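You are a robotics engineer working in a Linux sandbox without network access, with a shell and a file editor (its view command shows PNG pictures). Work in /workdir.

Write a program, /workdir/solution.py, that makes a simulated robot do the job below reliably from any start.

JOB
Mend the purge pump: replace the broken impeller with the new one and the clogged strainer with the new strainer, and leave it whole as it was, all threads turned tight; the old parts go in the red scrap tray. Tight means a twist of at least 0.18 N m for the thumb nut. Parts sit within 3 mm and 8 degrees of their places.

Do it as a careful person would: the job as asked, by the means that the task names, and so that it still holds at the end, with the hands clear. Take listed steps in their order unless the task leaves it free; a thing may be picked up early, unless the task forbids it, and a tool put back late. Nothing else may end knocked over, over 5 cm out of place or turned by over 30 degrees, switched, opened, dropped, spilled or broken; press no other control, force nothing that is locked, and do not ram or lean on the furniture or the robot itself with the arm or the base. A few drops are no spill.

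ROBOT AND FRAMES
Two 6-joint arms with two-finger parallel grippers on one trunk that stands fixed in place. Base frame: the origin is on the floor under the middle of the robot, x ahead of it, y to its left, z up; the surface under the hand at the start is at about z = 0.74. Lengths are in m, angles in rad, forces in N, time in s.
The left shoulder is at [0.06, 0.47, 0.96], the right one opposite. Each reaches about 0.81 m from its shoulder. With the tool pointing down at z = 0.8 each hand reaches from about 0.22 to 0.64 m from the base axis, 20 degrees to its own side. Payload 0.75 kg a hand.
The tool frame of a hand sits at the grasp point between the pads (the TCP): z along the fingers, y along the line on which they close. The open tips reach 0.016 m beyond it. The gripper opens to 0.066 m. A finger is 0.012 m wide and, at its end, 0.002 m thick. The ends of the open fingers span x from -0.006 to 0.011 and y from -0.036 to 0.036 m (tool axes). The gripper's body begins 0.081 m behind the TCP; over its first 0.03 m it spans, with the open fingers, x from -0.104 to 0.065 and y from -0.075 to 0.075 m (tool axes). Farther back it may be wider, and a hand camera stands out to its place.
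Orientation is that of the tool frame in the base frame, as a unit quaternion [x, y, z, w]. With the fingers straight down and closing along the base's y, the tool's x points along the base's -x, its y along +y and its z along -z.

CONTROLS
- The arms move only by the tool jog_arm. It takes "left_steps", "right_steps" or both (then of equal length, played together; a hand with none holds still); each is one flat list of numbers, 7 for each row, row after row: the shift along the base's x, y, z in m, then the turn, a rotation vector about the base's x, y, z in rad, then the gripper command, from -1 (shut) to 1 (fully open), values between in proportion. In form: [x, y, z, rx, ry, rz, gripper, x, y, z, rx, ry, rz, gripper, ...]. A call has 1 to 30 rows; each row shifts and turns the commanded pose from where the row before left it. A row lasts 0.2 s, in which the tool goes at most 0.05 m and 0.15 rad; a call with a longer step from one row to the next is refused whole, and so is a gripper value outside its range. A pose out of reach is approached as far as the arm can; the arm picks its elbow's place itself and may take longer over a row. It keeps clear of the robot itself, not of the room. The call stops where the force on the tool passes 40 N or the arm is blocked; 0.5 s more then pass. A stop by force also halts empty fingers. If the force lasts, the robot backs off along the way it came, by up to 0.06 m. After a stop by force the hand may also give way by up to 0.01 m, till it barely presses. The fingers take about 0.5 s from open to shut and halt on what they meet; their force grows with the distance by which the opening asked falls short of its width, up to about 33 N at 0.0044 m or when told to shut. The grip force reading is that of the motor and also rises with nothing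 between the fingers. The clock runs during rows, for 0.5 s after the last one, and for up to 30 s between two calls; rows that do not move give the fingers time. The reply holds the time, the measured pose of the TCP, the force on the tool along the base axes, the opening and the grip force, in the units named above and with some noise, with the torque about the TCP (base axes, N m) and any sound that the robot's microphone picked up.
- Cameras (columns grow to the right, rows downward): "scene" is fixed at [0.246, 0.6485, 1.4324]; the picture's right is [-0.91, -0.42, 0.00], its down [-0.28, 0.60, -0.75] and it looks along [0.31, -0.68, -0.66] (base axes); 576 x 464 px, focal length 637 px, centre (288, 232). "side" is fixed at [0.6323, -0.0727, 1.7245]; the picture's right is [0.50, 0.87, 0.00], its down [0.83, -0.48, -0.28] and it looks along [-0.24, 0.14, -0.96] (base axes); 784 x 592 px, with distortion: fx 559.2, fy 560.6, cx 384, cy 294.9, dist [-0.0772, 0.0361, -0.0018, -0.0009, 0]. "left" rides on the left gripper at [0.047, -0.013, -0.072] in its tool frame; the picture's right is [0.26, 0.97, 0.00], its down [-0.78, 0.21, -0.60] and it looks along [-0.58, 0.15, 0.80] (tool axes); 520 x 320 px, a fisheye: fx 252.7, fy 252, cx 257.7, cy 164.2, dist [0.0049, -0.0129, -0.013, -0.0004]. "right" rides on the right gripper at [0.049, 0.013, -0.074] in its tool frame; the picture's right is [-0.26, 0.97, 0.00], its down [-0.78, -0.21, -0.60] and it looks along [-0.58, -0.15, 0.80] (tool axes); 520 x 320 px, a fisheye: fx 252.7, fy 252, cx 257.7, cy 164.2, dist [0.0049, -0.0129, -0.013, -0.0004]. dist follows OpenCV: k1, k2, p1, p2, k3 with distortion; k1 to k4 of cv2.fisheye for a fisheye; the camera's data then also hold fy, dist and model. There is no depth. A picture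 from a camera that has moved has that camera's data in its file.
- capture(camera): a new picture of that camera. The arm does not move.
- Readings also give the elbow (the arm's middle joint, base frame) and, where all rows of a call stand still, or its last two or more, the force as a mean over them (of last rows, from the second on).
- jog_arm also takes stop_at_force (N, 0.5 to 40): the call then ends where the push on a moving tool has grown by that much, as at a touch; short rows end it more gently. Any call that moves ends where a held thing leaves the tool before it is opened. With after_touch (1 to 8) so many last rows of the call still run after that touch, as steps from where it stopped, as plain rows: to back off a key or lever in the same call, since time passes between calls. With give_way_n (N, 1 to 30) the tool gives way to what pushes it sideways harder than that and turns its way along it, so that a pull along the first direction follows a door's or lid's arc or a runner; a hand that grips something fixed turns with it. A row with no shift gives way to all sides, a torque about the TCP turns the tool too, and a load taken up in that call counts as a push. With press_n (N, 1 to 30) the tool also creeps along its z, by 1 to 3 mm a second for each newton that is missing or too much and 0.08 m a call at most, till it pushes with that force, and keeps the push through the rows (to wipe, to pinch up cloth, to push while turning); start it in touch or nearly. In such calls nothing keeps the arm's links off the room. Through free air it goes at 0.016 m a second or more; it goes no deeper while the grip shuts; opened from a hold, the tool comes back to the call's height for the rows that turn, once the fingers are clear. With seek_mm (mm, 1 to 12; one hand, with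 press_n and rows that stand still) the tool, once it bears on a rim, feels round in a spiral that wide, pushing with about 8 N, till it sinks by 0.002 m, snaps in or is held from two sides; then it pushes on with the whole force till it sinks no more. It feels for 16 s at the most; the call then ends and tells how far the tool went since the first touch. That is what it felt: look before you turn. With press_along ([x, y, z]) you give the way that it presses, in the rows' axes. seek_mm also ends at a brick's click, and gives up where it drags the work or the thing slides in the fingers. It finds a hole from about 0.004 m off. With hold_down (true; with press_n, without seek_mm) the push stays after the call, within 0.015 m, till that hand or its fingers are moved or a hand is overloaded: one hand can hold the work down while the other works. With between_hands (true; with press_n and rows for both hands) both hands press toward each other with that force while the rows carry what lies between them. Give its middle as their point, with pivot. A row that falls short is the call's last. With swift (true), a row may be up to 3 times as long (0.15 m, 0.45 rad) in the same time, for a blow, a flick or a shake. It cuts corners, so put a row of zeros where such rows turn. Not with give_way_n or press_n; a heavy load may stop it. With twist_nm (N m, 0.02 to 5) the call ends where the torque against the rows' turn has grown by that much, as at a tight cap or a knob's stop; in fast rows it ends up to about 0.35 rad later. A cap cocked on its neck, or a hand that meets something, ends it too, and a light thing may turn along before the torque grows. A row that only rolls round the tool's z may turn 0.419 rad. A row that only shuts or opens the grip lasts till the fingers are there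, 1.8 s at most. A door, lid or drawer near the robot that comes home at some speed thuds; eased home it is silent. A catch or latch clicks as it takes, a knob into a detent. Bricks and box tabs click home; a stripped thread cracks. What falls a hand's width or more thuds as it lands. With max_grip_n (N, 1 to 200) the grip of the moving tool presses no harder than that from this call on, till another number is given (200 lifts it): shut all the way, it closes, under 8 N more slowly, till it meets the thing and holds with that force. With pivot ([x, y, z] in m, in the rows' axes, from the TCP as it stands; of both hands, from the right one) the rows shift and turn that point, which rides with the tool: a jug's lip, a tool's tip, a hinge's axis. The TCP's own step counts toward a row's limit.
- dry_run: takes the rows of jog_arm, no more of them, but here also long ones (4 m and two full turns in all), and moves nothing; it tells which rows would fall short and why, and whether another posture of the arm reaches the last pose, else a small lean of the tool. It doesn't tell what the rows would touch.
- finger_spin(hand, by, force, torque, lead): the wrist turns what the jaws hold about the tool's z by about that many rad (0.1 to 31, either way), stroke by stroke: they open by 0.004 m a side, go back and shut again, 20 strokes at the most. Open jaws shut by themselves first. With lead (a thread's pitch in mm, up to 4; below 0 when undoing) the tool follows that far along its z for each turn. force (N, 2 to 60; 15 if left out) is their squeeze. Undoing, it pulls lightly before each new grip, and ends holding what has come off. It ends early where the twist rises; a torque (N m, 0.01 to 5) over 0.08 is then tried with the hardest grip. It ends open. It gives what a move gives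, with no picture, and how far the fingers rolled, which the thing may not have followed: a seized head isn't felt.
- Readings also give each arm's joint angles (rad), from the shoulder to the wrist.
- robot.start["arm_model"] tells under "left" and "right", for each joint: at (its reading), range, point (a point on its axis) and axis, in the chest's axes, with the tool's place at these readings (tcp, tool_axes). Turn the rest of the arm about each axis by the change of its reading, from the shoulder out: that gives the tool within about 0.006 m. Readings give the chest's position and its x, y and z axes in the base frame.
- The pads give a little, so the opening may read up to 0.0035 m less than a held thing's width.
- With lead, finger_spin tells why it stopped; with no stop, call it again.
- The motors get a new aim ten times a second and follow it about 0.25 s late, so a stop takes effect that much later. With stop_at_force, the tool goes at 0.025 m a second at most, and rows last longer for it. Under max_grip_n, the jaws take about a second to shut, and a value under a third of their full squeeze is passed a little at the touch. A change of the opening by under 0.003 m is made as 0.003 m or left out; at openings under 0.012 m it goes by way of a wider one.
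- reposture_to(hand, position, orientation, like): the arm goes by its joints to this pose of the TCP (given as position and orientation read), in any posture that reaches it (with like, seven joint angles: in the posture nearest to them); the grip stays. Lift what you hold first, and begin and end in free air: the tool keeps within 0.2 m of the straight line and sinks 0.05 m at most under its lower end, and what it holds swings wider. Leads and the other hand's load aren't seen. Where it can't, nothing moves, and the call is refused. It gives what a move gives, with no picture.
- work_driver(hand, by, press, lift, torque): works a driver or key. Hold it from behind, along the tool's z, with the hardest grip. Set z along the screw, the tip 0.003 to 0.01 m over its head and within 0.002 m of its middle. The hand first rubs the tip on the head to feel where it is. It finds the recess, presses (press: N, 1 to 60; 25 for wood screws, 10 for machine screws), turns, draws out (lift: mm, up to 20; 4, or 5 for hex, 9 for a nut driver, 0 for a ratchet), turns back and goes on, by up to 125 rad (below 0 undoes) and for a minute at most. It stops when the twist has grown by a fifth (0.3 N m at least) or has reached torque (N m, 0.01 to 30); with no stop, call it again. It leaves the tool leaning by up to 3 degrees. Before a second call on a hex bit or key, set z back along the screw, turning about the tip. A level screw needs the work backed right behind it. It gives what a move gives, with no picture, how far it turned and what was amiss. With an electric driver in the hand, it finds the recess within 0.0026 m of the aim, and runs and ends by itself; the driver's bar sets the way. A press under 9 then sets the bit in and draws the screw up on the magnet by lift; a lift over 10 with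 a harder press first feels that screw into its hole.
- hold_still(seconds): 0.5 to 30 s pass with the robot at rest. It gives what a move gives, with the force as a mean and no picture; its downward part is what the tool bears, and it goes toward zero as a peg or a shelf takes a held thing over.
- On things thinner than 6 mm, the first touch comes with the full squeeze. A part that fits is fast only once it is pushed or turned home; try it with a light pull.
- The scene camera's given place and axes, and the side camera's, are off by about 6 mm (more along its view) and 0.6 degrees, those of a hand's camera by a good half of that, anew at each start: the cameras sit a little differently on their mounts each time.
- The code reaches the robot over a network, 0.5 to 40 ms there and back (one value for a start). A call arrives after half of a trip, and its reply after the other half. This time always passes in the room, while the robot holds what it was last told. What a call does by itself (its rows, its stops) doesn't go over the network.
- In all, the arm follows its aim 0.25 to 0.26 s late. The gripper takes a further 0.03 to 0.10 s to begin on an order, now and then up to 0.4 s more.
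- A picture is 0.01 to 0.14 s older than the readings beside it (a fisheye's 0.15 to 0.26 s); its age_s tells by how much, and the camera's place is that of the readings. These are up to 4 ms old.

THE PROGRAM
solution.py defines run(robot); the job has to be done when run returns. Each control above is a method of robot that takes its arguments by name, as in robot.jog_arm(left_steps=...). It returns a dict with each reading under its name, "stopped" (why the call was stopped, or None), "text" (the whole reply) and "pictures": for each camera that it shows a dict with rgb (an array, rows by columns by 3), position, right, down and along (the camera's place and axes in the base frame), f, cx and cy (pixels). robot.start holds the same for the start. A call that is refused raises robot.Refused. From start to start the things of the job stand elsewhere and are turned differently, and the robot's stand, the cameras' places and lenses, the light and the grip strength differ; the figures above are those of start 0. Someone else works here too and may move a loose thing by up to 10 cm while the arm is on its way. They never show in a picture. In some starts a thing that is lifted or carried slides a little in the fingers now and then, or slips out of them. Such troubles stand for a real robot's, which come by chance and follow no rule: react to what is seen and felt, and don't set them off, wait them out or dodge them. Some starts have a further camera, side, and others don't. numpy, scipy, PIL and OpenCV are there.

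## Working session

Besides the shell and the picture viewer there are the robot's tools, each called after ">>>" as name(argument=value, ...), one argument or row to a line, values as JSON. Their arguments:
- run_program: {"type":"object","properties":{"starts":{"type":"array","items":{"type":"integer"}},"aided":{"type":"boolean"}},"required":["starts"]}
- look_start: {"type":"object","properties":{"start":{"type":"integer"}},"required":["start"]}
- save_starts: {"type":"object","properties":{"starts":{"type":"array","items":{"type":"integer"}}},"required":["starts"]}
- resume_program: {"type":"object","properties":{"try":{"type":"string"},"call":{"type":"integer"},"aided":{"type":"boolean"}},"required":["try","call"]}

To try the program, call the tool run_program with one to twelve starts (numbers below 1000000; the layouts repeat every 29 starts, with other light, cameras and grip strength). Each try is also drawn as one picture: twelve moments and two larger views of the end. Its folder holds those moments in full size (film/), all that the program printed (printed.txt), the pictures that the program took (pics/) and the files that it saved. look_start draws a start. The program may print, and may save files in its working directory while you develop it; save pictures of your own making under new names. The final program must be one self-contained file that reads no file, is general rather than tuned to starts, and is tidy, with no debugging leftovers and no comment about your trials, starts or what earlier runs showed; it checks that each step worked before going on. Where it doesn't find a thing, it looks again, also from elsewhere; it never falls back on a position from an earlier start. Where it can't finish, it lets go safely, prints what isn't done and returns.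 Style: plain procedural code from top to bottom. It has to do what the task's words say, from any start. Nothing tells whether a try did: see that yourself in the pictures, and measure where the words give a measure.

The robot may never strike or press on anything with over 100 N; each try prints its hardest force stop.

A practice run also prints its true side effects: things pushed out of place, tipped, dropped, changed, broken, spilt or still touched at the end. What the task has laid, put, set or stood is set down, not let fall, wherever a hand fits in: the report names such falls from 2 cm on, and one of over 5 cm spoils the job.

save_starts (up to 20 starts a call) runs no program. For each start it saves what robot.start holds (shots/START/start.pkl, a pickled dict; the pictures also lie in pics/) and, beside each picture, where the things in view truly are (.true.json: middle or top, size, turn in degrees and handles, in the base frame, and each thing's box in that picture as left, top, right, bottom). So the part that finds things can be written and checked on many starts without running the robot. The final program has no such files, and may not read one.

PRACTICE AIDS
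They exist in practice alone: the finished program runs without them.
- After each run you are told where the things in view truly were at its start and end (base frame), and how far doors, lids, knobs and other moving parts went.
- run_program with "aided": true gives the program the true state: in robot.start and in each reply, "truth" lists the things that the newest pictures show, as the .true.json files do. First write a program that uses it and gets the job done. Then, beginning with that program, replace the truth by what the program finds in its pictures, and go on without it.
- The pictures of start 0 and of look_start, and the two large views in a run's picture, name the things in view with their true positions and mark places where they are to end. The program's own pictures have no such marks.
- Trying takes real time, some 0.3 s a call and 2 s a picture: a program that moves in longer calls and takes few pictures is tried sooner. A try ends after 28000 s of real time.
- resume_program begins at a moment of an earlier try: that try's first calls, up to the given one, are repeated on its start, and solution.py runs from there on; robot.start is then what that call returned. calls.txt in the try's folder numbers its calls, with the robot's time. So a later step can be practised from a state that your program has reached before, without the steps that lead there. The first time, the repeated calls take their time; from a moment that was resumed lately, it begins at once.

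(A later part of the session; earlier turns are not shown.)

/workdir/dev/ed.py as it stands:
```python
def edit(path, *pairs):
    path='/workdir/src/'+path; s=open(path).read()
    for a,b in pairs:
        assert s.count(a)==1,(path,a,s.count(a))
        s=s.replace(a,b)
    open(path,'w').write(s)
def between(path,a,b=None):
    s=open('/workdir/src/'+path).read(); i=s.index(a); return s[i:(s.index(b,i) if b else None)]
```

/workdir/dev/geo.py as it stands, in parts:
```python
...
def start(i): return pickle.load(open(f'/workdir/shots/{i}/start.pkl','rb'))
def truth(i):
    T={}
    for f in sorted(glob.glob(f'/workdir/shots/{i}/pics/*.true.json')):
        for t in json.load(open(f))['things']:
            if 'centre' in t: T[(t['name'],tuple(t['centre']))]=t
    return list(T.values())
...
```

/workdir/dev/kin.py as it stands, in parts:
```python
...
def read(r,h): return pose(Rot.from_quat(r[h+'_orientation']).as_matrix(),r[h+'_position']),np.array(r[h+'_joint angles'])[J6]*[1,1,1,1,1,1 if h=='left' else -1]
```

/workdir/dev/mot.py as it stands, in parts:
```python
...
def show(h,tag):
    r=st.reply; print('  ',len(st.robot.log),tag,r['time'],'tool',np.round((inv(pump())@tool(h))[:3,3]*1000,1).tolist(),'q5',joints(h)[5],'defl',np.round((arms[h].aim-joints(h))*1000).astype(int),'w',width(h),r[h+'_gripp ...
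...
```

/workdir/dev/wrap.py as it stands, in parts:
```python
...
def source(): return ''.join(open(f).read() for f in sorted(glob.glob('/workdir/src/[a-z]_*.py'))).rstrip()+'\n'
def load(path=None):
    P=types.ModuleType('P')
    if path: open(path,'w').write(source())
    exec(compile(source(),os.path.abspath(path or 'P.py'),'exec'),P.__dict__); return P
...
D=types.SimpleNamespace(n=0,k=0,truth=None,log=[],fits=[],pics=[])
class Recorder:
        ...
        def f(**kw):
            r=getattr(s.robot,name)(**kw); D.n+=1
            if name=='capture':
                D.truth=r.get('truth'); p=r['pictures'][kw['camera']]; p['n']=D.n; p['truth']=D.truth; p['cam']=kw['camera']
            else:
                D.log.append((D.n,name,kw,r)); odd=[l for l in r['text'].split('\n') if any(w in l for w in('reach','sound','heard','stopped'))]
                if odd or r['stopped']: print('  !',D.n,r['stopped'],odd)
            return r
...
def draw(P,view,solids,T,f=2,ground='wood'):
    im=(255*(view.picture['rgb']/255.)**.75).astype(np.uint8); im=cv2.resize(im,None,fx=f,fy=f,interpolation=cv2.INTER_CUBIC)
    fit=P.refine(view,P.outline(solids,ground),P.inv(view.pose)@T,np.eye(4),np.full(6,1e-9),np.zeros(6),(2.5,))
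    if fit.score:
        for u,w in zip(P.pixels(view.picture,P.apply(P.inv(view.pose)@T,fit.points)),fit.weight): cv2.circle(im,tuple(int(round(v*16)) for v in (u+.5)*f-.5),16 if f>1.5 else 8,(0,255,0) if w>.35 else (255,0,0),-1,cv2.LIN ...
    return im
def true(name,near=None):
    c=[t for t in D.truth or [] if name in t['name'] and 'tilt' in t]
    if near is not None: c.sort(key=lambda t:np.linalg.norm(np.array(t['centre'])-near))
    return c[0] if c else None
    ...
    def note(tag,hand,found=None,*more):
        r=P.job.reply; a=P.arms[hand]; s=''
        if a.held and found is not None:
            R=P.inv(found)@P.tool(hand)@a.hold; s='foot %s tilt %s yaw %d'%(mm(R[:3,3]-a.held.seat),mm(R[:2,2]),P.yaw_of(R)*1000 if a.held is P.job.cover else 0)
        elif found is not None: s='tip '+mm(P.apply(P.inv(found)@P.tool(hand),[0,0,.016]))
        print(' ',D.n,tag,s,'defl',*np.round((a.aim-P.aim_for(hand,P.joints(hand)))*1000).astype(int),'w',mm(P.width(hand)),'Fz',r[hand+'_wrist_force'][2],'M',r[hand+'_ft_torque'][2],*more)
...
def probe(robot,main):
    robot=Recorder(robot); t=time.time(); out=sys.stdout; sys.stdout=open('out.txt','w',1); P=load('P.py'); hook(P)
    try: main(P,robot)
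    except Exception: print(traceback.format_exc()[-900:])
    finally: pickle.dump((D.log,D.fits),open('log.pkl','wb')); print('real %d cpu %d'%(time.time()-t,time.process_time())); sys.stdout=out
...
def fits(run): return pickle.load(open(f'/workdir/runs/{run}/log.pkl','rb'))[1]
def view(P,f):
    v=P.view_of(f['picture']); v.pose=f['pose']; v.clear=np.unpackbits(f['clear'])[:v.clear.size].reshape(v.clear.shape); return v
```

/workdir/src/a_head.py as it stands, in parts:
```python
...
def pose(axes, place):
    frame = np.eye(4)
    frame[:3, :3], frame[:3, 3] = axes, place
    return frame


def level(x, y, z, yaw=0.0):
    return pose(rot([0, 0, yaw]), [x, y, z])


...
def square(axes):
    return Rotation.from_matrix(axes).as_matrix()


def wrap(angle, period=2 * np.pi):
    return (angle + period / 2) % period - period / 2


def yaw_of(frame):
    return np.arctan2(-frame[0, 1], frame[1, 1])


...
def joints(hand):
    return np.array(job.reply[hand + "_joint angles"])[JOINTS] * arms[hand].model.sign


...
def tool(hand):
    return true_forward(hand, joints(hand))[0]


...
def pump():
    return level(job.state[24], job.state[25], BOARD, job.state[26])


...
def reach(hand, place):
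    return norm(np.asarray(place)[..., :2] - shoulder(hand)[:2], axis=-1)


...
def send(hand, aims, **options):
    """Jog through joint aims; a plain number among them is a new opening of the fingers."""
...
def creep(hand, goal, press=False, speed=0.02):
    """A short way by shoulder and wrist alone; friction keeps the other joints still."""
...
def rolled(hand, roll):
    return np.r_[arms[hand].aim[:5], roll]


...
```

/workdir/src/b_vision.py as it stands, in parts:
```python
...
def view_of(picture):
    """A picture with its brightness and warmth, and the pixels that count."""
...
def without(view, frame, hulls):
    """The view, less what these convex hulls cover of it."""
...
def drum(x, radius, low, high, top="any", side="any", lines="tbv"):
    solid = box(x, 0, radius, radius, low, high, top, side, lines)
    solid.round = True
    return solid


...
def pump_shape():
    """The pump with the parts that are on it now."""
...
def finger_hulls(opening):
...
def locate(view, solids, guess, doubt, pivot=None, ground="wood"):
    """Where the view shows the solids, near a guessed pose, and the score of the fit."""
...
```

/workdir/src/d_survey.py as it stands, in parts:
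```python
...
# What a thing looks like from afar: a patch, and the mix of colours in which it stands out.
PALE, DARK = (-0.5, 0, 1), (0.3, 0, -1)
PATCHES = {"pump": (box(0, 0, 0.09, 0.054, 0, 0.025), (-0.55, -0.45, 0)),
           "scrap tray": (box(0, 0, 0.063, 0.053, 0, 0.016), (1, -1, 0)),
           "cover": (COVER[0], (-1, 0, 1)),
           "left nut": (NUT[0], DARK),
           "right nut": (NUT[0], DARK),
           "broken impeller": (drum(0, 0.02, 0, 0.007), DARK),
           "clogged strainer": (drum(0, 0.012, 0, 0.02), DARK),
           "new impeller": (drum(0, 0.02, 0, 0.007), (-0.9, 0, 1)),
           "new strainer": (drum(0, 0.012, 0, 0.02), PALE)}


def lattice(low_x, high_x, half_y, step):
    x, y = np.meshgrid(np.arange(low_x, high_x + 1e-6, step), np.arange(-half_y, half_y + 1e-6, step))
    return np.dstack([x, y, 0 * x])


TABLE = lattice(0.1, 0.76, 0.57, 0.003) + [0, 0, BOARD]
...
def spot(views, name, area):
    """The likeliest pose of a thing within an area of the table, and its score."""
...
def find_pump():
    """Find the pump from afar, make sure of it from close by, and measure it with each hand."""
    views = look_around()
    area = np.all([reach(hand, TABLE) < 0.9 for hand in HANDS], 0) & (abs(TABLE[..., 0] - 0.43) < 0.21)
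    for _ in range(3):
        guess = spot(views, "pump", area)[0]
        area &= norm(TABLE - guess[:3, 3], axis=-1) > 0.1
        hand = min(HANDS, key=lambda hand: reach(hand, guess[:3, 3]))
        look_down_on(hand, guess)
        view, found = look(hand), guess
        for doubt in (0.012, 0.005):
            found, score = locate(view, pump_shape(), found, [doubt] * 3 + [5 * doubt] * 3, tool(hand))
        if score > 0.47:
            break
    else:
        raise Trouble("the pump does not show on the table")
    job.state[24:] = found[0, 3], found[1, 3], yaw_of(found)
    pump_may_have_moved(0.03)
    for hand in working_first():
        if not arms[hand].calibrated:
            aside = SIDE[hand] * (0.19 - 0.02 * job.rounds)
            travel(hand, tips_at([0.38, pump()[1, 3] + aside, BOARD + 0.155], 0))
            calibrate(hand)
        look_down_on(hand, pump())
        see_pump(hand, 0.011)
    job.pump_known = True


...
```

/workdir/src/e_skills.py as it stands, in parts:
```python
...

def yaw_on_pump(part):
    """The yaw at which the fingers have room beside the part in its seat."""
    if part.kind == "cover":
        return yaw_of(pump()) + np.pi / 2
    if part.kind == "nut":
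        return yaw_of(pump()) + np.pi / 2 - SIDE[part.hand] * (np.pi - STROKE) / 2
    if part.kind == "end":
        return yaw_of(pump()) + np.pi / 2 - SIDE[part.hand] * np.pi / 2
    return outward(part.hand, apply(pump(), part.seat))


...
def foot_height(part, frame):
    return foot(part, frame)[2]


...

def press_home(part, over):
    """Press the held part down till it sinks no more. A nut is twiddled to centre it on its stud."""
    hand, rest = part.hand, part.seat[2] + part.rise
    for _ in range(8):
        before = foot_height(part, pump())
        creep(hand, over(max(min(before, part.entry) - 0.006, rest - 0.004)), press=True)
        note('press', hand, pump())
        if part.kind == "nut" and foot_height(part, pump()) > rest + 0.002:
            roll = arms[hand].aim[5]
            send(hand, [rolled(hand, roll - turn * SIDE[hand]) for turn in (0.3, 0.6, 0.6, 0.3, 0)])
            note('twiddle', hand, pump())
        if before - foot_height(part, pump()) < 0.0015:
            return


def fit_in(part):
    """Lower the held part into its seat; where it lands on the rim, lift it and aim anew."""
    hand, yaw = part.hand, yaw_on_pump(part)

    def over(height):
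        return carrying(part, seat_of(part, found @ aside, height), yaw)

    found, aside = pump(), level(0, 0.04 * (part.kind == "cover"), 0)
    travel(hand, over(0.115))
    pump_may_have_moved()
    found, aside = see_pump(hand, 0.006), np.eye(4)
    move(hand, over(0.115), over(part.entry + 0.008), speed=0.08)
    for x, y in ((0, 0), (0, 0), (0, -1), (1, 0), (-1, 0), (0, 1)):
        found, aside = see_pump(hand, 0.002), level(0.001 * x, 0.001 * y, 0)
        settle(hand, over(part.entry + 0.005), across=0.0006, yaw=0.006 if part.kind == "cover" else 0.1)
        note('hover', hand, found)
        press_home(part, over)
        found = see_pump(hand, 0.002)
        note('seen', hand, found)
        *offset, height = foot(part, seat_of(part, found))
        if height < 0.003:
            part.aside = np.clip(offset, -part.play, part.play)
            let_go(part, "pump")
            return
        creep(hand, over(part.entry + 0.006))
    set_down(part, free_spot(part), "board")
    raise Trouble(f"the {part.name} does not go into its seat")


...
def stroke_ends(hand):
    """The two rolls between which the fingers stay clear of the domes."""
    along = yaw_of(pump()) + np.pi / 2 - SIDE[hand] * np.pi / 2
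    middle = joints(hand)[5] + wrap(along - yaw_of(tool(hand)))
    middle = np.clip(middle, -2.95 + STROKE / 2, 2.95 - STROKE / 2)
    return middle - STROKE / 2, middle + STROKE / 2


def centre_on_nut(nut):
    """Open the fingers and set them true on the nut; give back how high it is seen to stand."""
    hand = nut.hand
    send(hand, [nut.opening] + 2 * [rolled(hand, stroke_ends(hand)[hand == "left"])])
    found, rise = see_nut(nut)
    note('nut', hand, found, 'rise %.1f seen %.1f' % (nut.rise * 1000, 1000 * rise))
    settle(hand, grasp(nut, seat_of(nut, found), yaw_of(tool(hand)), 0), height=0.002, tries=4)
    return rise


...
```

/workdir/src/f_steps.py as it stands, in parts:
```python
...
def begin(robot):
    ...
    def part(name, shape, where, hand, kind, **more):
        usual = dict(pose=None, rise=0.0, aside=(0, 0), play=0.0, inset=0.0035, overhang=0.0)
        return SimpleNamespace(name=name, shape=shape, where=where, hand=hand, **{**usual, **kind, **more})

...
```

```bash
cd /workdir; cat runs/020_start3/out.txt | cut -c1-160 | tail -18; for k in 0 16 19; do echo == $k; grep -E "TRY|Trouble|^  !" runs/020_start$k/out.txt | cut -c1-140; done; grep -E "hover|press|twiddle|seen foot|TRY" runs/020_start16/out.txt | cut -c1-110 | tail -42; tail -12 runs/020_start16/out.txt | cut -c1-120
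```

```text
Traceback (most recent call last):
  File "/workdir/dev/wrap.py", line 66, in probe
    try: main(P,robot)
         ~~~~^^^^^^^^^
  File "solution.py", line 4, in main
    P.begin(robot); P.get_bearings(); P.bring_within_reach()
                    ~~~~~~~~~~~~~~^^
  File "/workdir/runs/020_start3/P.py", line 1385, in get_bearings
    find_things()
    ~~~~~~~~~~~^^
  File "/workdir/runs/020_start3/P.py", line 1373, in find_things
    find_pump()
    ~~~~~~~~~^^
  File "/workdir/runs/020_start3/P.py", line 906, in find_pump
    raise Trouble("the pump does not show on the table")
P.Trouble: the pump does not show on the table

real 62 cpu 4
== 0
TRY left 0 0 -> -0.1 -0.4 0.4 inhand -1.9 -4.7
TRY left 1.2 0 -> -0.1 -0.3 0.1 inhand -4.0 -5.2
TRY left -1.2 0 -> -0.4 -0.2 0.2 inhand 7.2 -4.2
TRY left 0 1.2 -> 0.0 -0.2 0.0 inhand 0.6 -2.8
TRY left 0 -1.2 -> -0.0 -0.3 0.1 inhand 2.4 -3.1
TRY right 0 0 -> -0.3 0.8 -1.0 inhand 18.7 -0.6
    raise Trouble(f"the {part.name} is no longer between the fingers")
P.Trouble: the right nut is no longer between the fingers
== 16
TRY left 0 0 -> 0.8 0.0 0.2 inhand -18.3 -4.9
TRY left 1.2 0 -> 0.2 -0.7 0.4 inhand -13.7 -6.0
TRY left -1.2 0 -> 0.3 -0.2 0.2 inhand 4.9 -4.1
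TRY left 0 1.2 -> 0.7 -0.0 0.3 inhand 7.4 -3.7
TRY left 0 -1.2 -> 0.4 -0.3 0.1 inhand 16.6 -7.4
TRY right 0 0 -> -0.2 -0.4 0.1 inhand -5.8 8.1
    raise Trouble(f"the {part.name} is no longer between the fingers")
P.Trouble: the right nut is no longer between the fingers
== 19
TRY left 0 0 -> -0.3 -0.3 0.7 inhand -24.4 -4.3
TRY left 1.2 0 -> 0.5 0.7 1.2 inhand -47.2 -3.8
TRY left -1.2 0 -> -0.3 -0.8 1.0 inhand -126.0 -0.9
TRY left 0 1.2 -> -0.4 -0.8 1.2 inhand -160.7 1.8
TRY left 0 -1.2 -> -0.4 -1.0 1.2 inhand -172.9 5.9
TRY right 0 0 -> -0.2 -0.1 -0.2 inhand 27.1 1.7
    raise Trouble(f"the {part.name} is no longer between the fingers")
P.Trouble: the right nut is no longer between the fingers
  162 twiddle foot 0.4 -0.2 5.9 tilt -6.5 7.0 yaw 0 defl 0 11 0 0 1 5 w 24.3 Fz 0.2 M -0.01
  163 press foot 0.7 0.4 5.9 tilt -7.7 4.3 yaw 0 defl 0 23 0 0 -2 -3 w 24.3 Fz 12.1 M 0.02
  164 seen foot 0.8 0.0 6.2 tilt 0.3 7.6 yaw 0 defl 0 23 0 0 -2 -3 w 24.3 Fz 12.1 M 0.02
TRY left 0 0 -> 0.8 0.0 0.2 inhand -18.3 -4.9
  174 hover foot 1.2 0.0 19.1 tilt -8.1 -2.5 yaw 0 defl 0 0 2 0 -5 0 w 24.3 Fz -1.7 M -0.01
  175 press foot 1.2 -0.2 8.6 tilt -6.4 6.8 yaw 0 defl 0 16 0 1 -3 0 w 24.3 Fz 0.5 M 0.0
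  176 twiddle foot -1.9 -2.1 5.4 tilt 2.1 21.3 yaw 0 defl 3 9 2 3 -15 30 w 24.1 Fz 6.0 M -0.2
  177 press foot -1.4 -1.5 5.7 tilt -4.5 20.8 yaw 0 defl 2 22 1 7 -17 3 w 24.1 Fz 9.3 M -0.12
  178 seen foot 0.2 -0.7 6.4 tilt -0.4 19.4 yaw 0 defl 2 22 1 7 -17 3 w 24.1 Fz 9.3 M -0.12
TRY left 1.2 0 -> 0.2 -0.7 0.4 inhand -13.7 -6.0
  184 hover foot -0.9 -0.2 20.9 tilt 5.5 -4.4 yaw 0 defl 0 2 0 -2 -1 2 w 24.1 Fz -2.7 M 0.01
  185 press foot -0.9 2.2 13.4 tilt 5.3 -6.8 yaw 0 defl 0 24 -1 0 3 0 w 24.1 Fz 8.1 M -0.02
  186 twiddle foot 1.2 0.3 9.0 tilt 6.6 1.2 yaw 0 defl -4 16 -1 -2 3 7 w 24.1 Fz 1.7 M -0.01
  187 press foot 0.6 0.1 5.7 tilt 10.0 4.2 yaw 0 defl 0 20 0 -10 -2 -2 w 24.1 Fz 4.6 M 0.09
  188 press foot 0.3 0.3 5.7 tilt 18.0 0.7 yaw 0 defl -3 22 0 -1 -3 -2 w 24.1 Fz 7.1 M -0.07
  189 seen foot 0.3 -0.2 6.2 tilt 16.1 -1.7 yaw 0 defl -3 22 0 -1 -3 -2 w 24.1 Fz 7.1 M -0.07
TRY left -1.2 0 -> 0.3 -0.2 0.2 inhand 4.9 -4.1
  196 hover foot 0.3 1.8 20.3 tilt -3.4 -6.3 yaw 0 defl 0 3 0 1 2 0 w 23.9 Fz -1.2 M -0.02
  197 press foot 0.7 2.1 13.5 tilt -7.2 -2.8 yaw 0 defl 0 24 0 1 -1 0 w 23.9 Fz 7.1 M -0.01
  198 twiddle foot 0.6 0.6 12.4 tilt -6.7 3.5 yaw 0 defl 0 23 -2 -1 -4 10 w 23.9 Fz 10.4 M -0.05
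  199 press foot 0.7 0.8 12.4 tilt -7.5 1.7 yaw 0 defl 0 27 -2 -3 -5 0 w 23.9 Fz 12.9 M 0.01
  200 twiddle foot 0.3 -0.8 5.2 tilt 0.7 11.3 yaw 0 defl -2 15 -4 1 -3 12 w 23.9 Fz 10.3 M -0.02
  201 press foot 0.5 -0.3 5.8 tilt -0.1 9.4 yaw 0 defl 0 21 2 -5 -12 -2 w 23.9 Fz 7.4 M 0.0
  202 seen foot 0.7 -0.0 6.3 tilt 6.8 12.2 yaw 0 defl 0 21 2 -5 -12 -2 w 23.9 Fz 7.4 M 0.0
TRY left 0 1.2 -> 0.7 -0.0 0.3 inhand 7.4 -3.7
  210 hover foot 0.2 -1.1 20.0 tilt -1.1 2.7 yaw 0 defl 0 0 -2 0 3 0 w 23.9 Fz -1.7 M 0.0
  211 press foot 0.8 -0.6 10.4 tilt -4.0 6.1 yaw 0 defl 0 21 -3 -2 3 0 w 23.9 Fz 1.6 M -0.01
  212 twiddle foot 0.1 -1.2 8.8 tilt -0.3 10.0 yaw 0 defl 0 18 -3 0 1 4 w 23.9 Fz -0.1 M 0.0
  213 press foot 0.0 -1.3 5.5 tilt 0.9 12.7 yaw 0 defl 0 21 0 0 -5 -2 w 23.9 Fz 5.9 M -0.04
  214 press foot 0.0 -1.3 5.5 tilt 0.9 12.7 yaw 0 defl 0 22 0 0 -6 0 w 23.9 Fz 10.6 M 0.01
  215 seen foot 0.4 -0.3 6.1 tilt 2.8 10.1 yaw 0 defl 0 22 0 0 -6 0 w 23.9 Fz 10.6 M 0.01
TRY left 0 -1.2 -> 0.4 -0.3 0.1 inhand 16.6 -7.4
  227 hover foot -0.3 0.3 20.1 tilt 4.4 -12.7 yaw 0 defl 0 0 0 1 1 4 w 23.8 Fz -1.6 M -0.02
  228 press foot 0.3 1.1 9.2 tilt 3.6 -6.1 yaw 0 defl 0 18 -1 2 3 0 w 23.8 Fz 2.4 M -0.03
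  229 twiddle foot 0.3 -0.1 5.6 tilt 4.8 2.2 yaw 0 defl 0 11 0 0 1 11 w 23.8 Fz 3.3 M -0.03
  230 press foot -0.1 0.1 5.6 tilt 6.6 1.3 yaw 0 defl 0 23 0 -2 -6 -2 w 23.8 Fz 5.2 M 0.04
  231 seen foot 0.5 0.1 6.3 tilt 12.1 3.6 yaw 0 defl 0 23 0 -2 -6 -2 w 23.8 Fz 5.2 M 0.04
  424 hover foot -0.4 0.3 19.8 tilt -0.6 -2.9 yaw 0 defl 0 0 0 2 2 0 w 25.1 Fz -0.9 M 0.06
  425 press foot -0.2 -0.6 6.2 tilt -13.4 4.5 yaw 0 defl 0 11 0 -1 0 0 w 25.1 Fz -0.1 M -0.02
  426 press foot -0.5 -0.1 6.1 tilt -12.5 0.2 yaw 0 defl -1 23 0 -1 -4 0 w 25.1 Fz 8.0 M 0.01
  427 seen foot -0.2 -0.4 6.1 tilt -36.3 26.9 yaw 0 defl -1 23 0 -1 -4 0 w 25.1 Fz 8.0 M 0.01
TRY right 0 0 -> -0.2 -0.4 0.1 inhand -5.8 8.1
         ~~~~^^^^^^^^^
  File "solution.py", line 16, in main
    P.draw_out(nut); P.move(hand,over(nut.entry+.008))
    ~~~~~~~~~~^^^^^
  File "/workdir/runs/020_start16/P.py", line 1096, in draw_out
    look(part.hand)
    ~~~~^^^^^^^^^^^
  File "/workdir/runs/020_start16/P.py", line 733, in look
    raise Trouble(f"the {part.name} is no longer between the fingers")
P.Trouble: the right nut is no longer between the fingers

real 1769 cpu 33
```

```bash
cd /workdir; head -12 runs/020_start3/out.txt | cut -c1-140; grep -h twiddle runs/020_start*/out.txt | awk '{printf "%s ",$NF}'; cat > dev/show.py <<'E'
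import sys; sys.path.insert(0,'/workdir/dev')
from wrap import *
P=load(); run=sys.argv[1]; F=fits(run); ims=[]
for a in sys.argv[2:]:
    n,i=(a.split(':')+['-1'])[:2]; f=[f for f in F if f['n']==int(n)][int(i)]
    ims.append(draw(P,view(P,f),f['solids'],f['T'],1.5,f['ground']))
if len(ims)%2 and len(ims)>1: ims.append(0*ims[0])
cv2.imwrite('/workdir/dev/show.png',(np.vstack([np.hstack(ims[i:i+2]) for i in range(0,len(ims),2)]))[...,::-1])
E
N=$(grep -m1 "fit .* find_pump" runs/020_start3/out.txt | awk '{print $2}'); python3 dev/show.py 020_start3 $N:0 $N:1
```

```text
   spot 15 spot 0.52 340.0 6.0 -92
   fit 18 find_pump 0.19 d 42.3 6.2 -2.7 | 24 -128 -27 at 382.3 12.2 746.3
   fit 18 find_pump 0.19 d 0.6 0.1 -0.3 | 2 -6 -4 at 382.9 12.3 746.0
   spot 18 spot 0.29 334.0 -339.0 0
   fit 21 find_pump 0.11 d 20.0 13.2 17.1 | 61 -4 -17 at 354.0 -325.8 766.1
   fit 21 find_pump 0.11 d 0.1 0.4 0.4 | 6 -1 0 at 354.1 -325.4 766.5
   spot 21 spot 0.15 496.0 -192.0 -17
   fit 23 find_pump 0.09 d -28.4 36.6 -8.4 | 67 43 2 at 467.6 -155.4 740.6
   fit 23 find_pump 0.09 d 0.1 2.8 -2.4 | 0 -11 9 at 467.7 -152.6 738.2
Traceback (most recent call last):
  File "/workdir/dev/wrap.py", line 66, in probe
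    try: main(P,robot)
0.01 -0.02 -0.04 -0.01 -0.01 -0.04 0.0 -0.01 -0.2 -0.01 -0.05 -0.02 0.0 -0.03 -0.01 0.0 0.02 0.0 -0.03 -0.03 0.0 
```

View /workdir/dev/show.png

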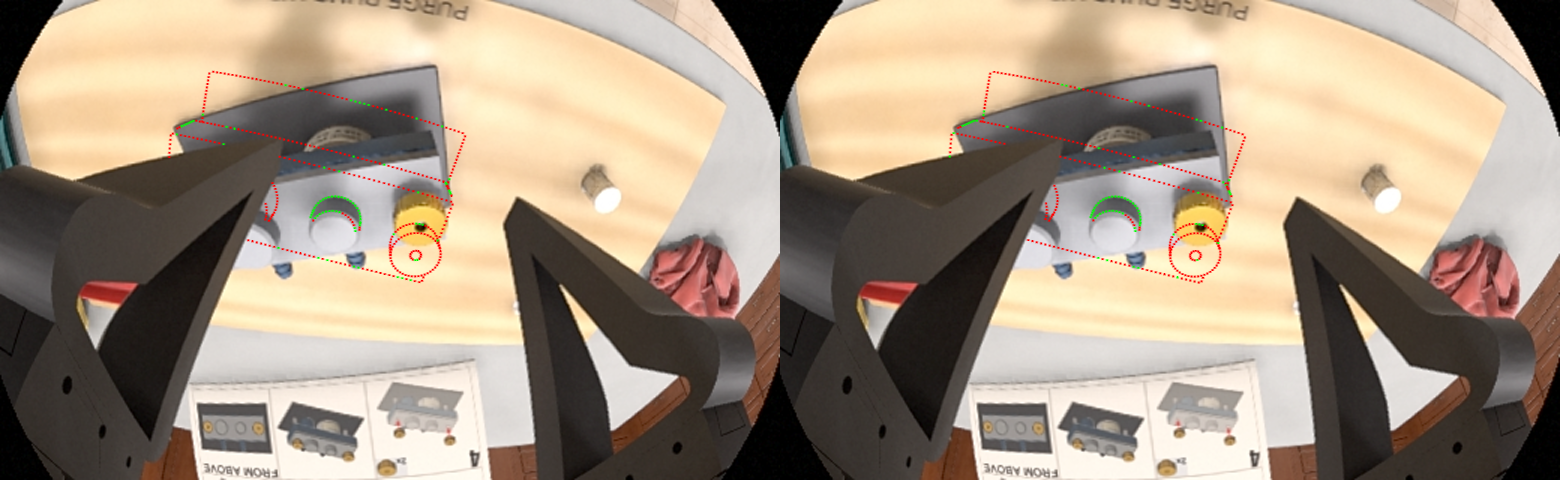

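```bash
cd /workdir; cat dev/sv.py | head -30; ls runs/020_start3/pics | head -20; head -20 runs/020_start3/calls.txt | cut -c1-80; grep -m1 "spot" runs/01[6-9]*/out.txt runs/020*/out.txt | wc -l
```

```text
import sys; sys.path.insert(0,'/workdir/dev')
from wrap import *
import geo
P=load()
def test(tag,S,V,T):
    D.truth=T; j=P.job; s=tag; t0=time.process_time()
    def rep(name,tn,f,sc):
        t=true(tn)
        if t is None: return ' %s ?'%name[:4]
        return ' | %s %.2f %3d %3d'%(name[-8:][:4],sc,*((f[:2,3]-t['centre'][:2])*1000))+('' if 'new' in name else ' %3d'%np.degrees(P.wrap(P.yaw_of(f)-np.radians(t['yaw']),np.pi)))
    f,sc=P.spot(V,'board'); s+=rep('board','board',f,sc)
    on=P.distance([P.PATCHES['board'][0]],f,P.TABLE)<.001
    f,sc=P.spot(V,'pump',odds=on); s+=rep('pump','body',f,sc); known=[(P.pump_shape(),f)]
    for p in [j.tray]+j.new:
        f,sc=P.spot(V,p.name,known,np.where(on,1,.3)); s+=rep(p.name,p.name,f,sc); known.append((p.shape,f))
    s+=' | rest %.2f %.2f'%(P.spot(V,'new strainer',known,on)[1],P.spot(V,'left nut',known,on)[1])
    print(s,'%.1fs'%(time.process_time()-t0))
for r in sorted(glob.glob('/workdir/runs/016_*')):
    i=int(r.split('start')[-1]); S=geo.start(i); P.begin(types.SimpleNamespace(start=S))
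    V,T=pickle.load(open(r+'/views.pkl','rb')); V=[view(P,v) for v in V]; test('%2d'%i,S,V,T)

for i in range(0,48,3):
    S=geo.start(i); P.begin(types.SimpleNamespace(start=S,capture=lambda camera:S)); test('s%2d'%i,S,[P.snap(h) for h in P.HANDS],geo.truth(i))
000_left.json
000_left.png
000_right.json
000_right.png
000_scene.json
000_scene.png
000_side.json
000_side.png
005_left.json
005_left.png
008_left.json
008_left.png
010_left.json
010_left.png
014_right.json
014_right.png
017_right.json
017_right.png
019_right.json
019_right.png
1 3.5 s jog_arm
2 7.3 s jog_arm
3 10.1 s jog_arm
4 10.1 s capture
5 12.9 s jog_arm
6 12.9 s capture
7 15.6 s jog_arm
8 15.6 s capture
9 18.8 s jog_arm
10 21.5 s jog_arm
11 21.5 s capture
12 24.2 s jog_arm
13 24.2 s capture
14 26.9 s jog_arm
15 26.9 s capture
16 30.8 s jog_arm
17 34.7 s jog_arm
18 34.7 s capture
19 39.9 s jog_arm
20 44.0 s jog_arm
23
```

```bash
cd /workdir; cat > dev/sv2.py <<'E'
import sys; sys.path.insert(0,'/workdir/dev')
from wrap import *
import geo,json
from PIL import Image
P=load()
def pic_view(f):
    d=json.load(open(f[:-4]+'.json')); d['rgb']=np.array(Image.open(f).convert('RGB')); hand=f[:-4].split('_')[-1]
    v=P.view_of(d); v.pose=P.pose(P.square(np.array([d['right'],d['down'],d['along']]).T),d['position']); v.wood=np.zeros(3); v.hand=hand
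    return P.without(v,v.pose@P.inv(P.arms[hand].mount),P.finger_hulls(.066))
def data():
    seen=set()
    for r in sorted(glob.glob('/workdir/runs/0*'))[::-1]:
        i=int(r.split('start')[-1])
        if r.split('/')[-1]<'016' or i in seen or not os.path.exists(f'/workdir/shots/{i}'): continue
        seen.add(i); P.begin(types.SimpleNamespace(start=geo.start(i))); D.truth=geo.truth(i); t=true('body')
        V=[pic_view(f) for f in sorted(glob.glob(r+'/pics/*.png')) if '/000_' not in f and int(f.split('/')[-1][:3])<30][:7]
        yield i,V,P.level(*t['centre'][:2],P.BOARD,np.radians(t['yaw']))
if __name__=='__main__':
  for i,V,T in data():
    area=np.all([P.reach(h,P.TABLE)<.9 for h in P.HANDS],0)&(abs(P.TABLE[...,0]-.43)<.21); s='%2d'%i
    for patch,mix in ((P.box(0,0,.09,.054,0,.025),(-.55,-.45,0)),(P.box(0,0,.09,.054,0,.025),(-1,0,1)),(P.box(0,0,.09,.054,0,.025),(-1,0,.7)),(P.box(0,0,.092,.06,0,.02),(-1,0,.7)),(P.box(0,0,.09,.054,0,.04),(-1,0,.7))):
        P.PATCHES['pump']=(patch,mix); g,sc=P.spot(V[:6],'pump',area); e=P.gap(g,T); s+=' | %.2f %4d %4d %3d'%(sc,e[0]*1000,e[1]*1000,np.degrees(e[5]))
    print(s)
E
python3 dev/sv2.py
```

```text
 3 | 0.53  -44   -1 -20 | 0.40  -56 -343 -102 | 0.41  -56 -343 -102 | 0.41  -53 -343 -102 | 0.40  -56 -340 -102
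19 | 0.42   12   -1  -1 | 0.25   18   -4  -1 | 0.33   15   -1  -1 | 0.33   18   -1  -1 | 0.31   12   -4  -1
16 | 0.60  -20    9   3 | 0.37  -71 -341 -54 | 0.38  -17    9   3 | 0.41  -74 -344 -60 | 0.36  -14   12  -2
 0 | 0.49  -15   -5   6 | 0.29   -6   -5   0 | 0.37   -9   -5   0 | 0.39   -6   -5   0 | 0.32   -9   -2   0
 9 | 0.59  -14    2   0 | 0.29  -86 -309  70 | 0.38  -11    5   0 | 0.39   -8    5   0 | 0.37  -14    2   0
27 | 0.55   -8  -15   2 | 0.28   -8  -15   2 | 0.39   -8  -15   2 | 0.40   -5  -18   2 | 0.37  -14  -15   2
23 | 0.49  -17    5   5 | 0.39  -98 -369 -110 | 0.42  -92 -366 -110 | 0.39  -83 -378  58 | 0.44  -98 -366 -110
20 | 0.52  -18    1  -9 | 0.40  -69 -391  89 | 0.43  -48 -385 -85 | 0.39  -42 -394  89 | 0.45  -69 -376 -67
12 | 0.51   -8    0   0 | 0.30   -8    0   0 | 0.40   -8    0   0 | 0.40   -5    0   0 | 0.33   -8    0   0
18 | 0.48   -2   18  -1 | 0.34    0   21   3 | 0.40   -2   21   3 | 0.41    0   21  -1 | 0.39   -2   27   3
 1 | 0.51  -28  -16  10 | 0.31  -76 -385 -111 | 0.30   -1   -4  -1 | 0.39  -73 -379 -111 | 0.29  -19  -16  21
58 | 0.48  -15   -8   0 | 0.26   -6  -11   0 | 0.34   -9   -8   0 | 0.36   -6  -11   0 | 0.30  -12   -5   0
33 | 0.51   -5   -5  -1 | 0.35  -38 -335  97 | 0.36  -38 -335  97 | 0.35  -35 -341  91 | 0.36  -41 -335  97
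21 | 0.45   -4    3  -2 | 0.30  -94 -350 -72 | 0.30  -94 -350 -72 | 0.38  -97 -347 -72 | 0.27 -118 -347  -8
```

```bash
cd /workdir; cat > dev/sv3.py <<'E'
from sv2 import *
for i,V,T in data():
    area=np.all([P.reach(h,P.TABLE)<.9 for h in P.HANDS],0)&(abs(P.TABLE[...,0]-.43)<.21); s='%2d'%i
    P.PATCHES['pump']=(P.box(0,0,.09,.054,0,.025),(-.55,-.45,0)); g0=P.spot(V[:6],'pump',area)[0]; near=P.norm(P.TABLE-g0[:3,3],axis=-1)<.18
    for W,a,patch,mix in ((V[:6],area,P.box(0,0,.09,.054,0,.025),(-1,0,.35)),(V[:6],near,P.box(0,0,.09,.054,0,.025),(-1,0,.7)),(V,near,P.box(0,0,.09,.054,0,.025),(-1,0,.8)),(V[6:],near,P.box(0,0,.09,.054,0,.025),(-1,0,.8))):
        P.PATCHES['pump']=(patch,mix); g,sc=P.spot(W,'pump',a); e=P.gap(g,T); s+=' | %.2f %4d %4d %3d'%(sc,e[0]*1000,e[1]*1000,np.degrees(e[5]))
        for d in (.012,.005): g,sc=P.locate(V[6],P.pump_shape(),g,[d]*3+[5*d]*3,V[6].pose@P.inv(P.arms[V[6].hand].mount))
        s+=' > %.2f'%sc
    print(s)
E
cd dev; python3 sv3.py
```

```text
 3 | 0.47  -14    1   2 > 0.78 | 0.38  -14    1   2 > 0.78 | 0.34  -14    1   2 > 0.78 | 0.22  -17    4  13 > 0.78
19 | 0.40   15   -1  -1 > 0.81 | 0.33   15   -1  -1 > 0.81 | 0.32   15   -1  -1 > 0.81 | 0.28    6    1   4 > 0.81
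16 | 0.52  -17    9  -2 > 0.79 | 0.38  -17    9   3 > 0.79 | 0.33  -17    9   3 > 0.79 | 0.28   -8   -2 -13 > 0.78
 0 | 0.45   -9   -5   0 > 0.77 | 0.37   -9   -5   0 > 0.77 | 0.36   -6   -5   0 > 0.77 | 0.34  -12   -8 -17 > 0.77
 9 | 0.51  -14    5   0 > 0.79 | 0.38  -11    5   0 > 0.79 | 0.33  -11    8   0 > 0.79 | 0.29   -5   17   6 > 0.79
27 | 0.50   -8  -15   2 > 0.79 | 0.39   -8  -15   2 > 0.79 | 0.36   -8  -15   2 > 0.79 | 0.29  -14   -3  14 > 0.79
23 | 0.47  -92 -366 -110 > 0.00 | 0.27  -11    8   5 > 0.78 | 0.24   -5    5   0 > 0.78 | 0.32    0  -21  -5 > 0.78
20 | 0.49  -48 -391  89 > 0.10 | 0.35   -9   -1   1 > 0.73 | 0.32   -6   -1   1 > 0.74 | 0.27   -6  -10  -3 > 0.73
12 | 0.50   -5   -2   0 > 0.81 | 0.40   -8    0   0 > 0.81 | 0.36   -8    0   0 > 0.81 | 0.29    3   -5   0 > 0.81
18 | 0.47   -2   21   3 > 0.78 | 0.40   -2   21   3 > 0.78 | 0.35   -2   18   3 > 0.79 | 0.21   -5    9   3 > 0.78
 1 | 0.42  -19  -13  16 > 0.80 | 0.30   -1   -4  -1 > 0.85 | 0.29   -1   -4  -7 > 0.85 | 0.21  -10   -7 -30 > 0.17Traceback (most recent call last):
  File "/workdir/dev/sv3.py", line 7, in <module>
    for d in (.012,.005): g,sc=P.locate(V[6],P.pump_shape(),g,[d]*3+[5*d]*3,V[6].pose@P.inv(P.arms[V[6].hand].mount))
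                                        ~^^^
IndexError: list index out of range
```

```bash
cd /workdir; ls runs/014_start3 runs/014_start3/film | tr '\n' ' '; tail -4 runs/014_start3/calls.txt; python3 - <<'E'
import pickle,numpy as np
L=pickle.load(open('/workdir/runs/014_start3/log.pkl','rb'))
log=L[0] if isinstance(L,tuple) else L
for e in log[-3:]:
    n,name,kw,r=e; S=np.array(kw['right_steps']).reshape(-1,7); print(n,r['time'],r['right_position'],r['right_width'],(S[:,:3]*1000).round().tolist(), r['text'][:200].replace('\n',' | '))
E
```

```text
runs/014_start3: P.py calls.txt film film.png log.pkl out.txt pics printed.txt solution.py state_offleft.pkl state_offright.pkl state_open.pkl state_ready.pkl  runs/014_start3/film: 00_0s.png 01_21s.png 02_48s.png 03_67s.png 04_94s.png 05_113s.png 06_145s.png 07_171s.png 08_214s.png 09_254s.png 10_317s.png 11_366s.png 229 362.2 s jog_arm
230 363.9 s jog_arm
231 363.9 s capture
232 365.9 s jog_arm
229 362.2 [0.3024, -0.1963, 0.7789] 0.0346 [[0.0, 0.0, 0.0]] time: 362.2 | left_position: [0.2761, 0.4111, 0.9982] | left_orientation: [-0.036, 0.999, -0.036, -0.006] | left_wrist_force: [-0.1, 0.9, 0.2] | left_mean force: [0.01, -0.08, 0.31] | left_ft_torque: [0.0, -0.0
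230 363.9 [0.3021, -0.196, 0.7905] 0.0346 [[0.0, 1.0, 8.0], [-0.0, -0.0, 3.0], [-0.0, -0.0, 3.0], [-0.0, -0.0, 3.0], [0.0, 0.0, 0.0], [-1.0, -1.0, -4.0]] time: 363.9 | left_position: [0.2761, 0.4111, 0.9982] | left_orientation: [-0.036, 0.999, -0.036, -0.006] | left_wrist_force: [1.0, 0.4, -0.1] | left_ft_torque: [0.01, -0.02, -0.03] | left_width: 0.0338 | left_gr
232 365.9 [0.3014, -0.1962, 0.86] 0.0 [[1.0, 3.0, 23.0], [-0.0, -0.0, 18.0], [-0.0, -0.0, 18.0], [-0.0, -0.0, 18.0], [-0.0, -0.0, 18.0], [-0.0, -0.0, 18.0], [0.0, 0.0, 0.0], [-1.0, -2.0, -6.0]] time: 365.9 | left_position: [0.2761, 0.4111, 0.9982] | left_orientation: [-0.036, 0.999, -0.036, -0.006] | left_wrist_force: [-0.7, 0.1, 0.7] | left_ft_torque: [0.01, 0.05, 0.03] | left_width: 0.0338 | left_grip
```

View /workdir/runs/014_start3/film.png

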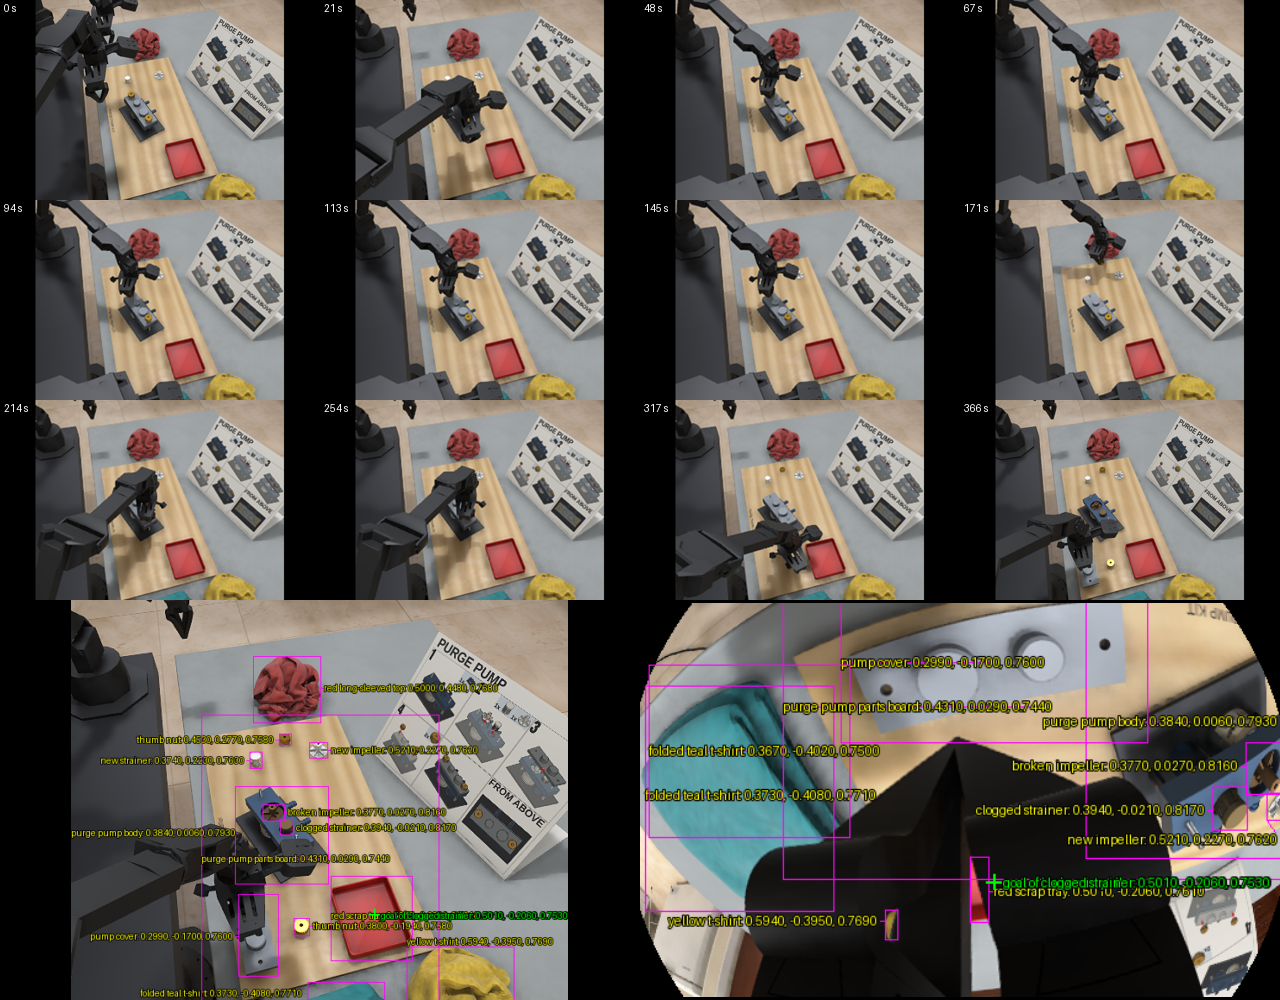

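```bash
cd /workdir; cat > /tmp/e.py <<'E'
import sys; sys.path.insert(0,'/workdir/dev')
from ed import *
edit('d_survey.py',
(between('d_survey.py','PALE, DARK','def lattice'),'''PALE, DARK = (-0.5, 0, 1), (0.3, 0, -1)
PATCHES = {"pump and its shadow": (box(0, 0, 0.09, 0.054, 0, 0.025), (-0.55, -0.45, 0)),
           "pump": (box(0, 0, 0.09, 0.054, 0, 0.025), (-1, 0, 0.7)),
           "scrap tray": (box(0, 0, 0.063, 0.053, 0, 0.016), (1, -1, 0)),
           "cover": (COVER[0], (-1, 0, 1)),
           "left nut": (NUT[0], DARK),
           "right nut": (NUT[0], DARK),
           "broken impeller": (drum(0, 0.02, 0, 0.007), DARK),
           "clogged strainer": (drum(0, 0.012, 0, 0.02), DARK),
           "new impeller": (drum(0, 0.02, 0, 0.007), (-0.9, 0, 1)),
           "new strainer": (drum(0, 0.012, 0, 0.02), PALE)}


'''),
('''        guess = spot(views, "pump", area)[0]
        area &= norm(TABLE - guess[:3, 3], axis=-1) > 0.1
''','''        away = norm(TABLE - spot(views, "pump and its shadow", area)[0][:3, 3], axis=-1)
        guess = spot(views, "pump", away < 0.18)[0]
        area &= away > 0.1
'''))
edit('e_skills.py',
(between('e_skills.py','def press_home','def fit_in'),'''def press_home(part, over):
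    """Press the held part down till it sinks no more. Turning helps a nut over its stud's tip."""
    hand, rest = part.hand, part.seat[2] + part.rise
    for _ in range(8):
        before = foot_height(part, pump())
        creep(hand, over(max(min(before, part.entry) - 0.006, rest - 0.004)), press=True)
        note('press', hand, pump())
        if part.kind == "nut" and foot_height(part, pump()) > rest + 0.002:
            roll = max(arms[hand].aim[5] - 0.6, stroke_ends(hand)[0])
            send(hand, 2 * [rolled(hand, roll)])
            note('twiddle', hand, pump())
        if before - foot_height(part, pump()) < 0.0015:
            return


'''),
('''    if part.kind == "nut":
        return yaw_of(pump()) + np.pi / 2 - SIDE[part.hand] * (np.pi - STROKE) / 2
    if part.kind == "end":
        return yaw_of(pump()) + np.pi / 2 - SIDE[part.hand] * np.pi / 2
''','''    if part.kind == "nut":
        return lengthwise(part.hand) + STROKE / 2
    if part.kind == "end":
        return lengthwise(part.hand)
'''),
('def yaw_on_pump(','''def lengthwise(hand):
    """The yaw that points from this hand's end of the pump to its middle."""
    return yaw_of(pump()) + np.pi * (hand == "right")


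def yaw_on_pump('''),
('''    along = yaw_of(pump()) + np.pi / 2 - SIDE[hand] * np.pi / 2
    middle = joints(hand)[5] + wrap(along - yaw_of(tool(hand)))''','''    middle = joints(hand)[5] + wrap(lengthwise(hand) - yaw_of(tool(hand)))'''),
('stroke_ends(hand)[hand == "left"]','stroke_ends(hand)[1]'),
('''        if before - foot_height(part, pump()) < 0.0015:
            return
''','''        if before - foot_height(part, pump()) < 0.001:
            return
'''))
E
python3 /tmp/e.py
cat > solution.py <<'E'
import sys; sys.path.insert(0,'/workdir/dev')
from wrap import *
def run(robot): probe(robot,lambda P,r:P.run(r))
E
cp solution.py dev/devsol.py
cat > dev/build.py <<'E'
import sys,re; sys.path.insert(0,'/workdir/dev')
import wrap
s=re.sub(r'(?m)^ *note\(.*\n','',wrap.source()); compile(s,'solution.py','exec'); open('/workdir/solution.py','w').write(s)
print(s.count('\n'),'lines; longest',max(map(len,s.split('\n'))))
E
python3 dev/build.py; python3 - <<'E'
import ast,builtins
s=open('/workdir/solution.py').read(); t=ast.parse(s)
defs={n.id for n in ast.walk(t) if isinstance(n,ast.Name) and isinstance(n.ctx,ast.Store)}|{n.name for n in ast.walk(t) if isinstance(n,(ast.FunctionDef,ast.ClassDef))}|{a.arg for a in ast.walk(t) if isinstance(a,ast.arg)}|{(a.asname or a.name) for a in ast.walk(t) if isinstance(a,ast.alias)}
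uses={n.id for n in ast.walk(t) if isinstance(n,ast.Name) and isinstance(n.ctx,ast.Load)}
print('undefined',uses-defs-set(dir(builtins)),'unused',defs-uses)
E
cp dev/devsol.py solution.py
```

```text
1505 lines; longest 110
undefined {'trouble'} unused {'run', '_', 'tilt_of'}
```

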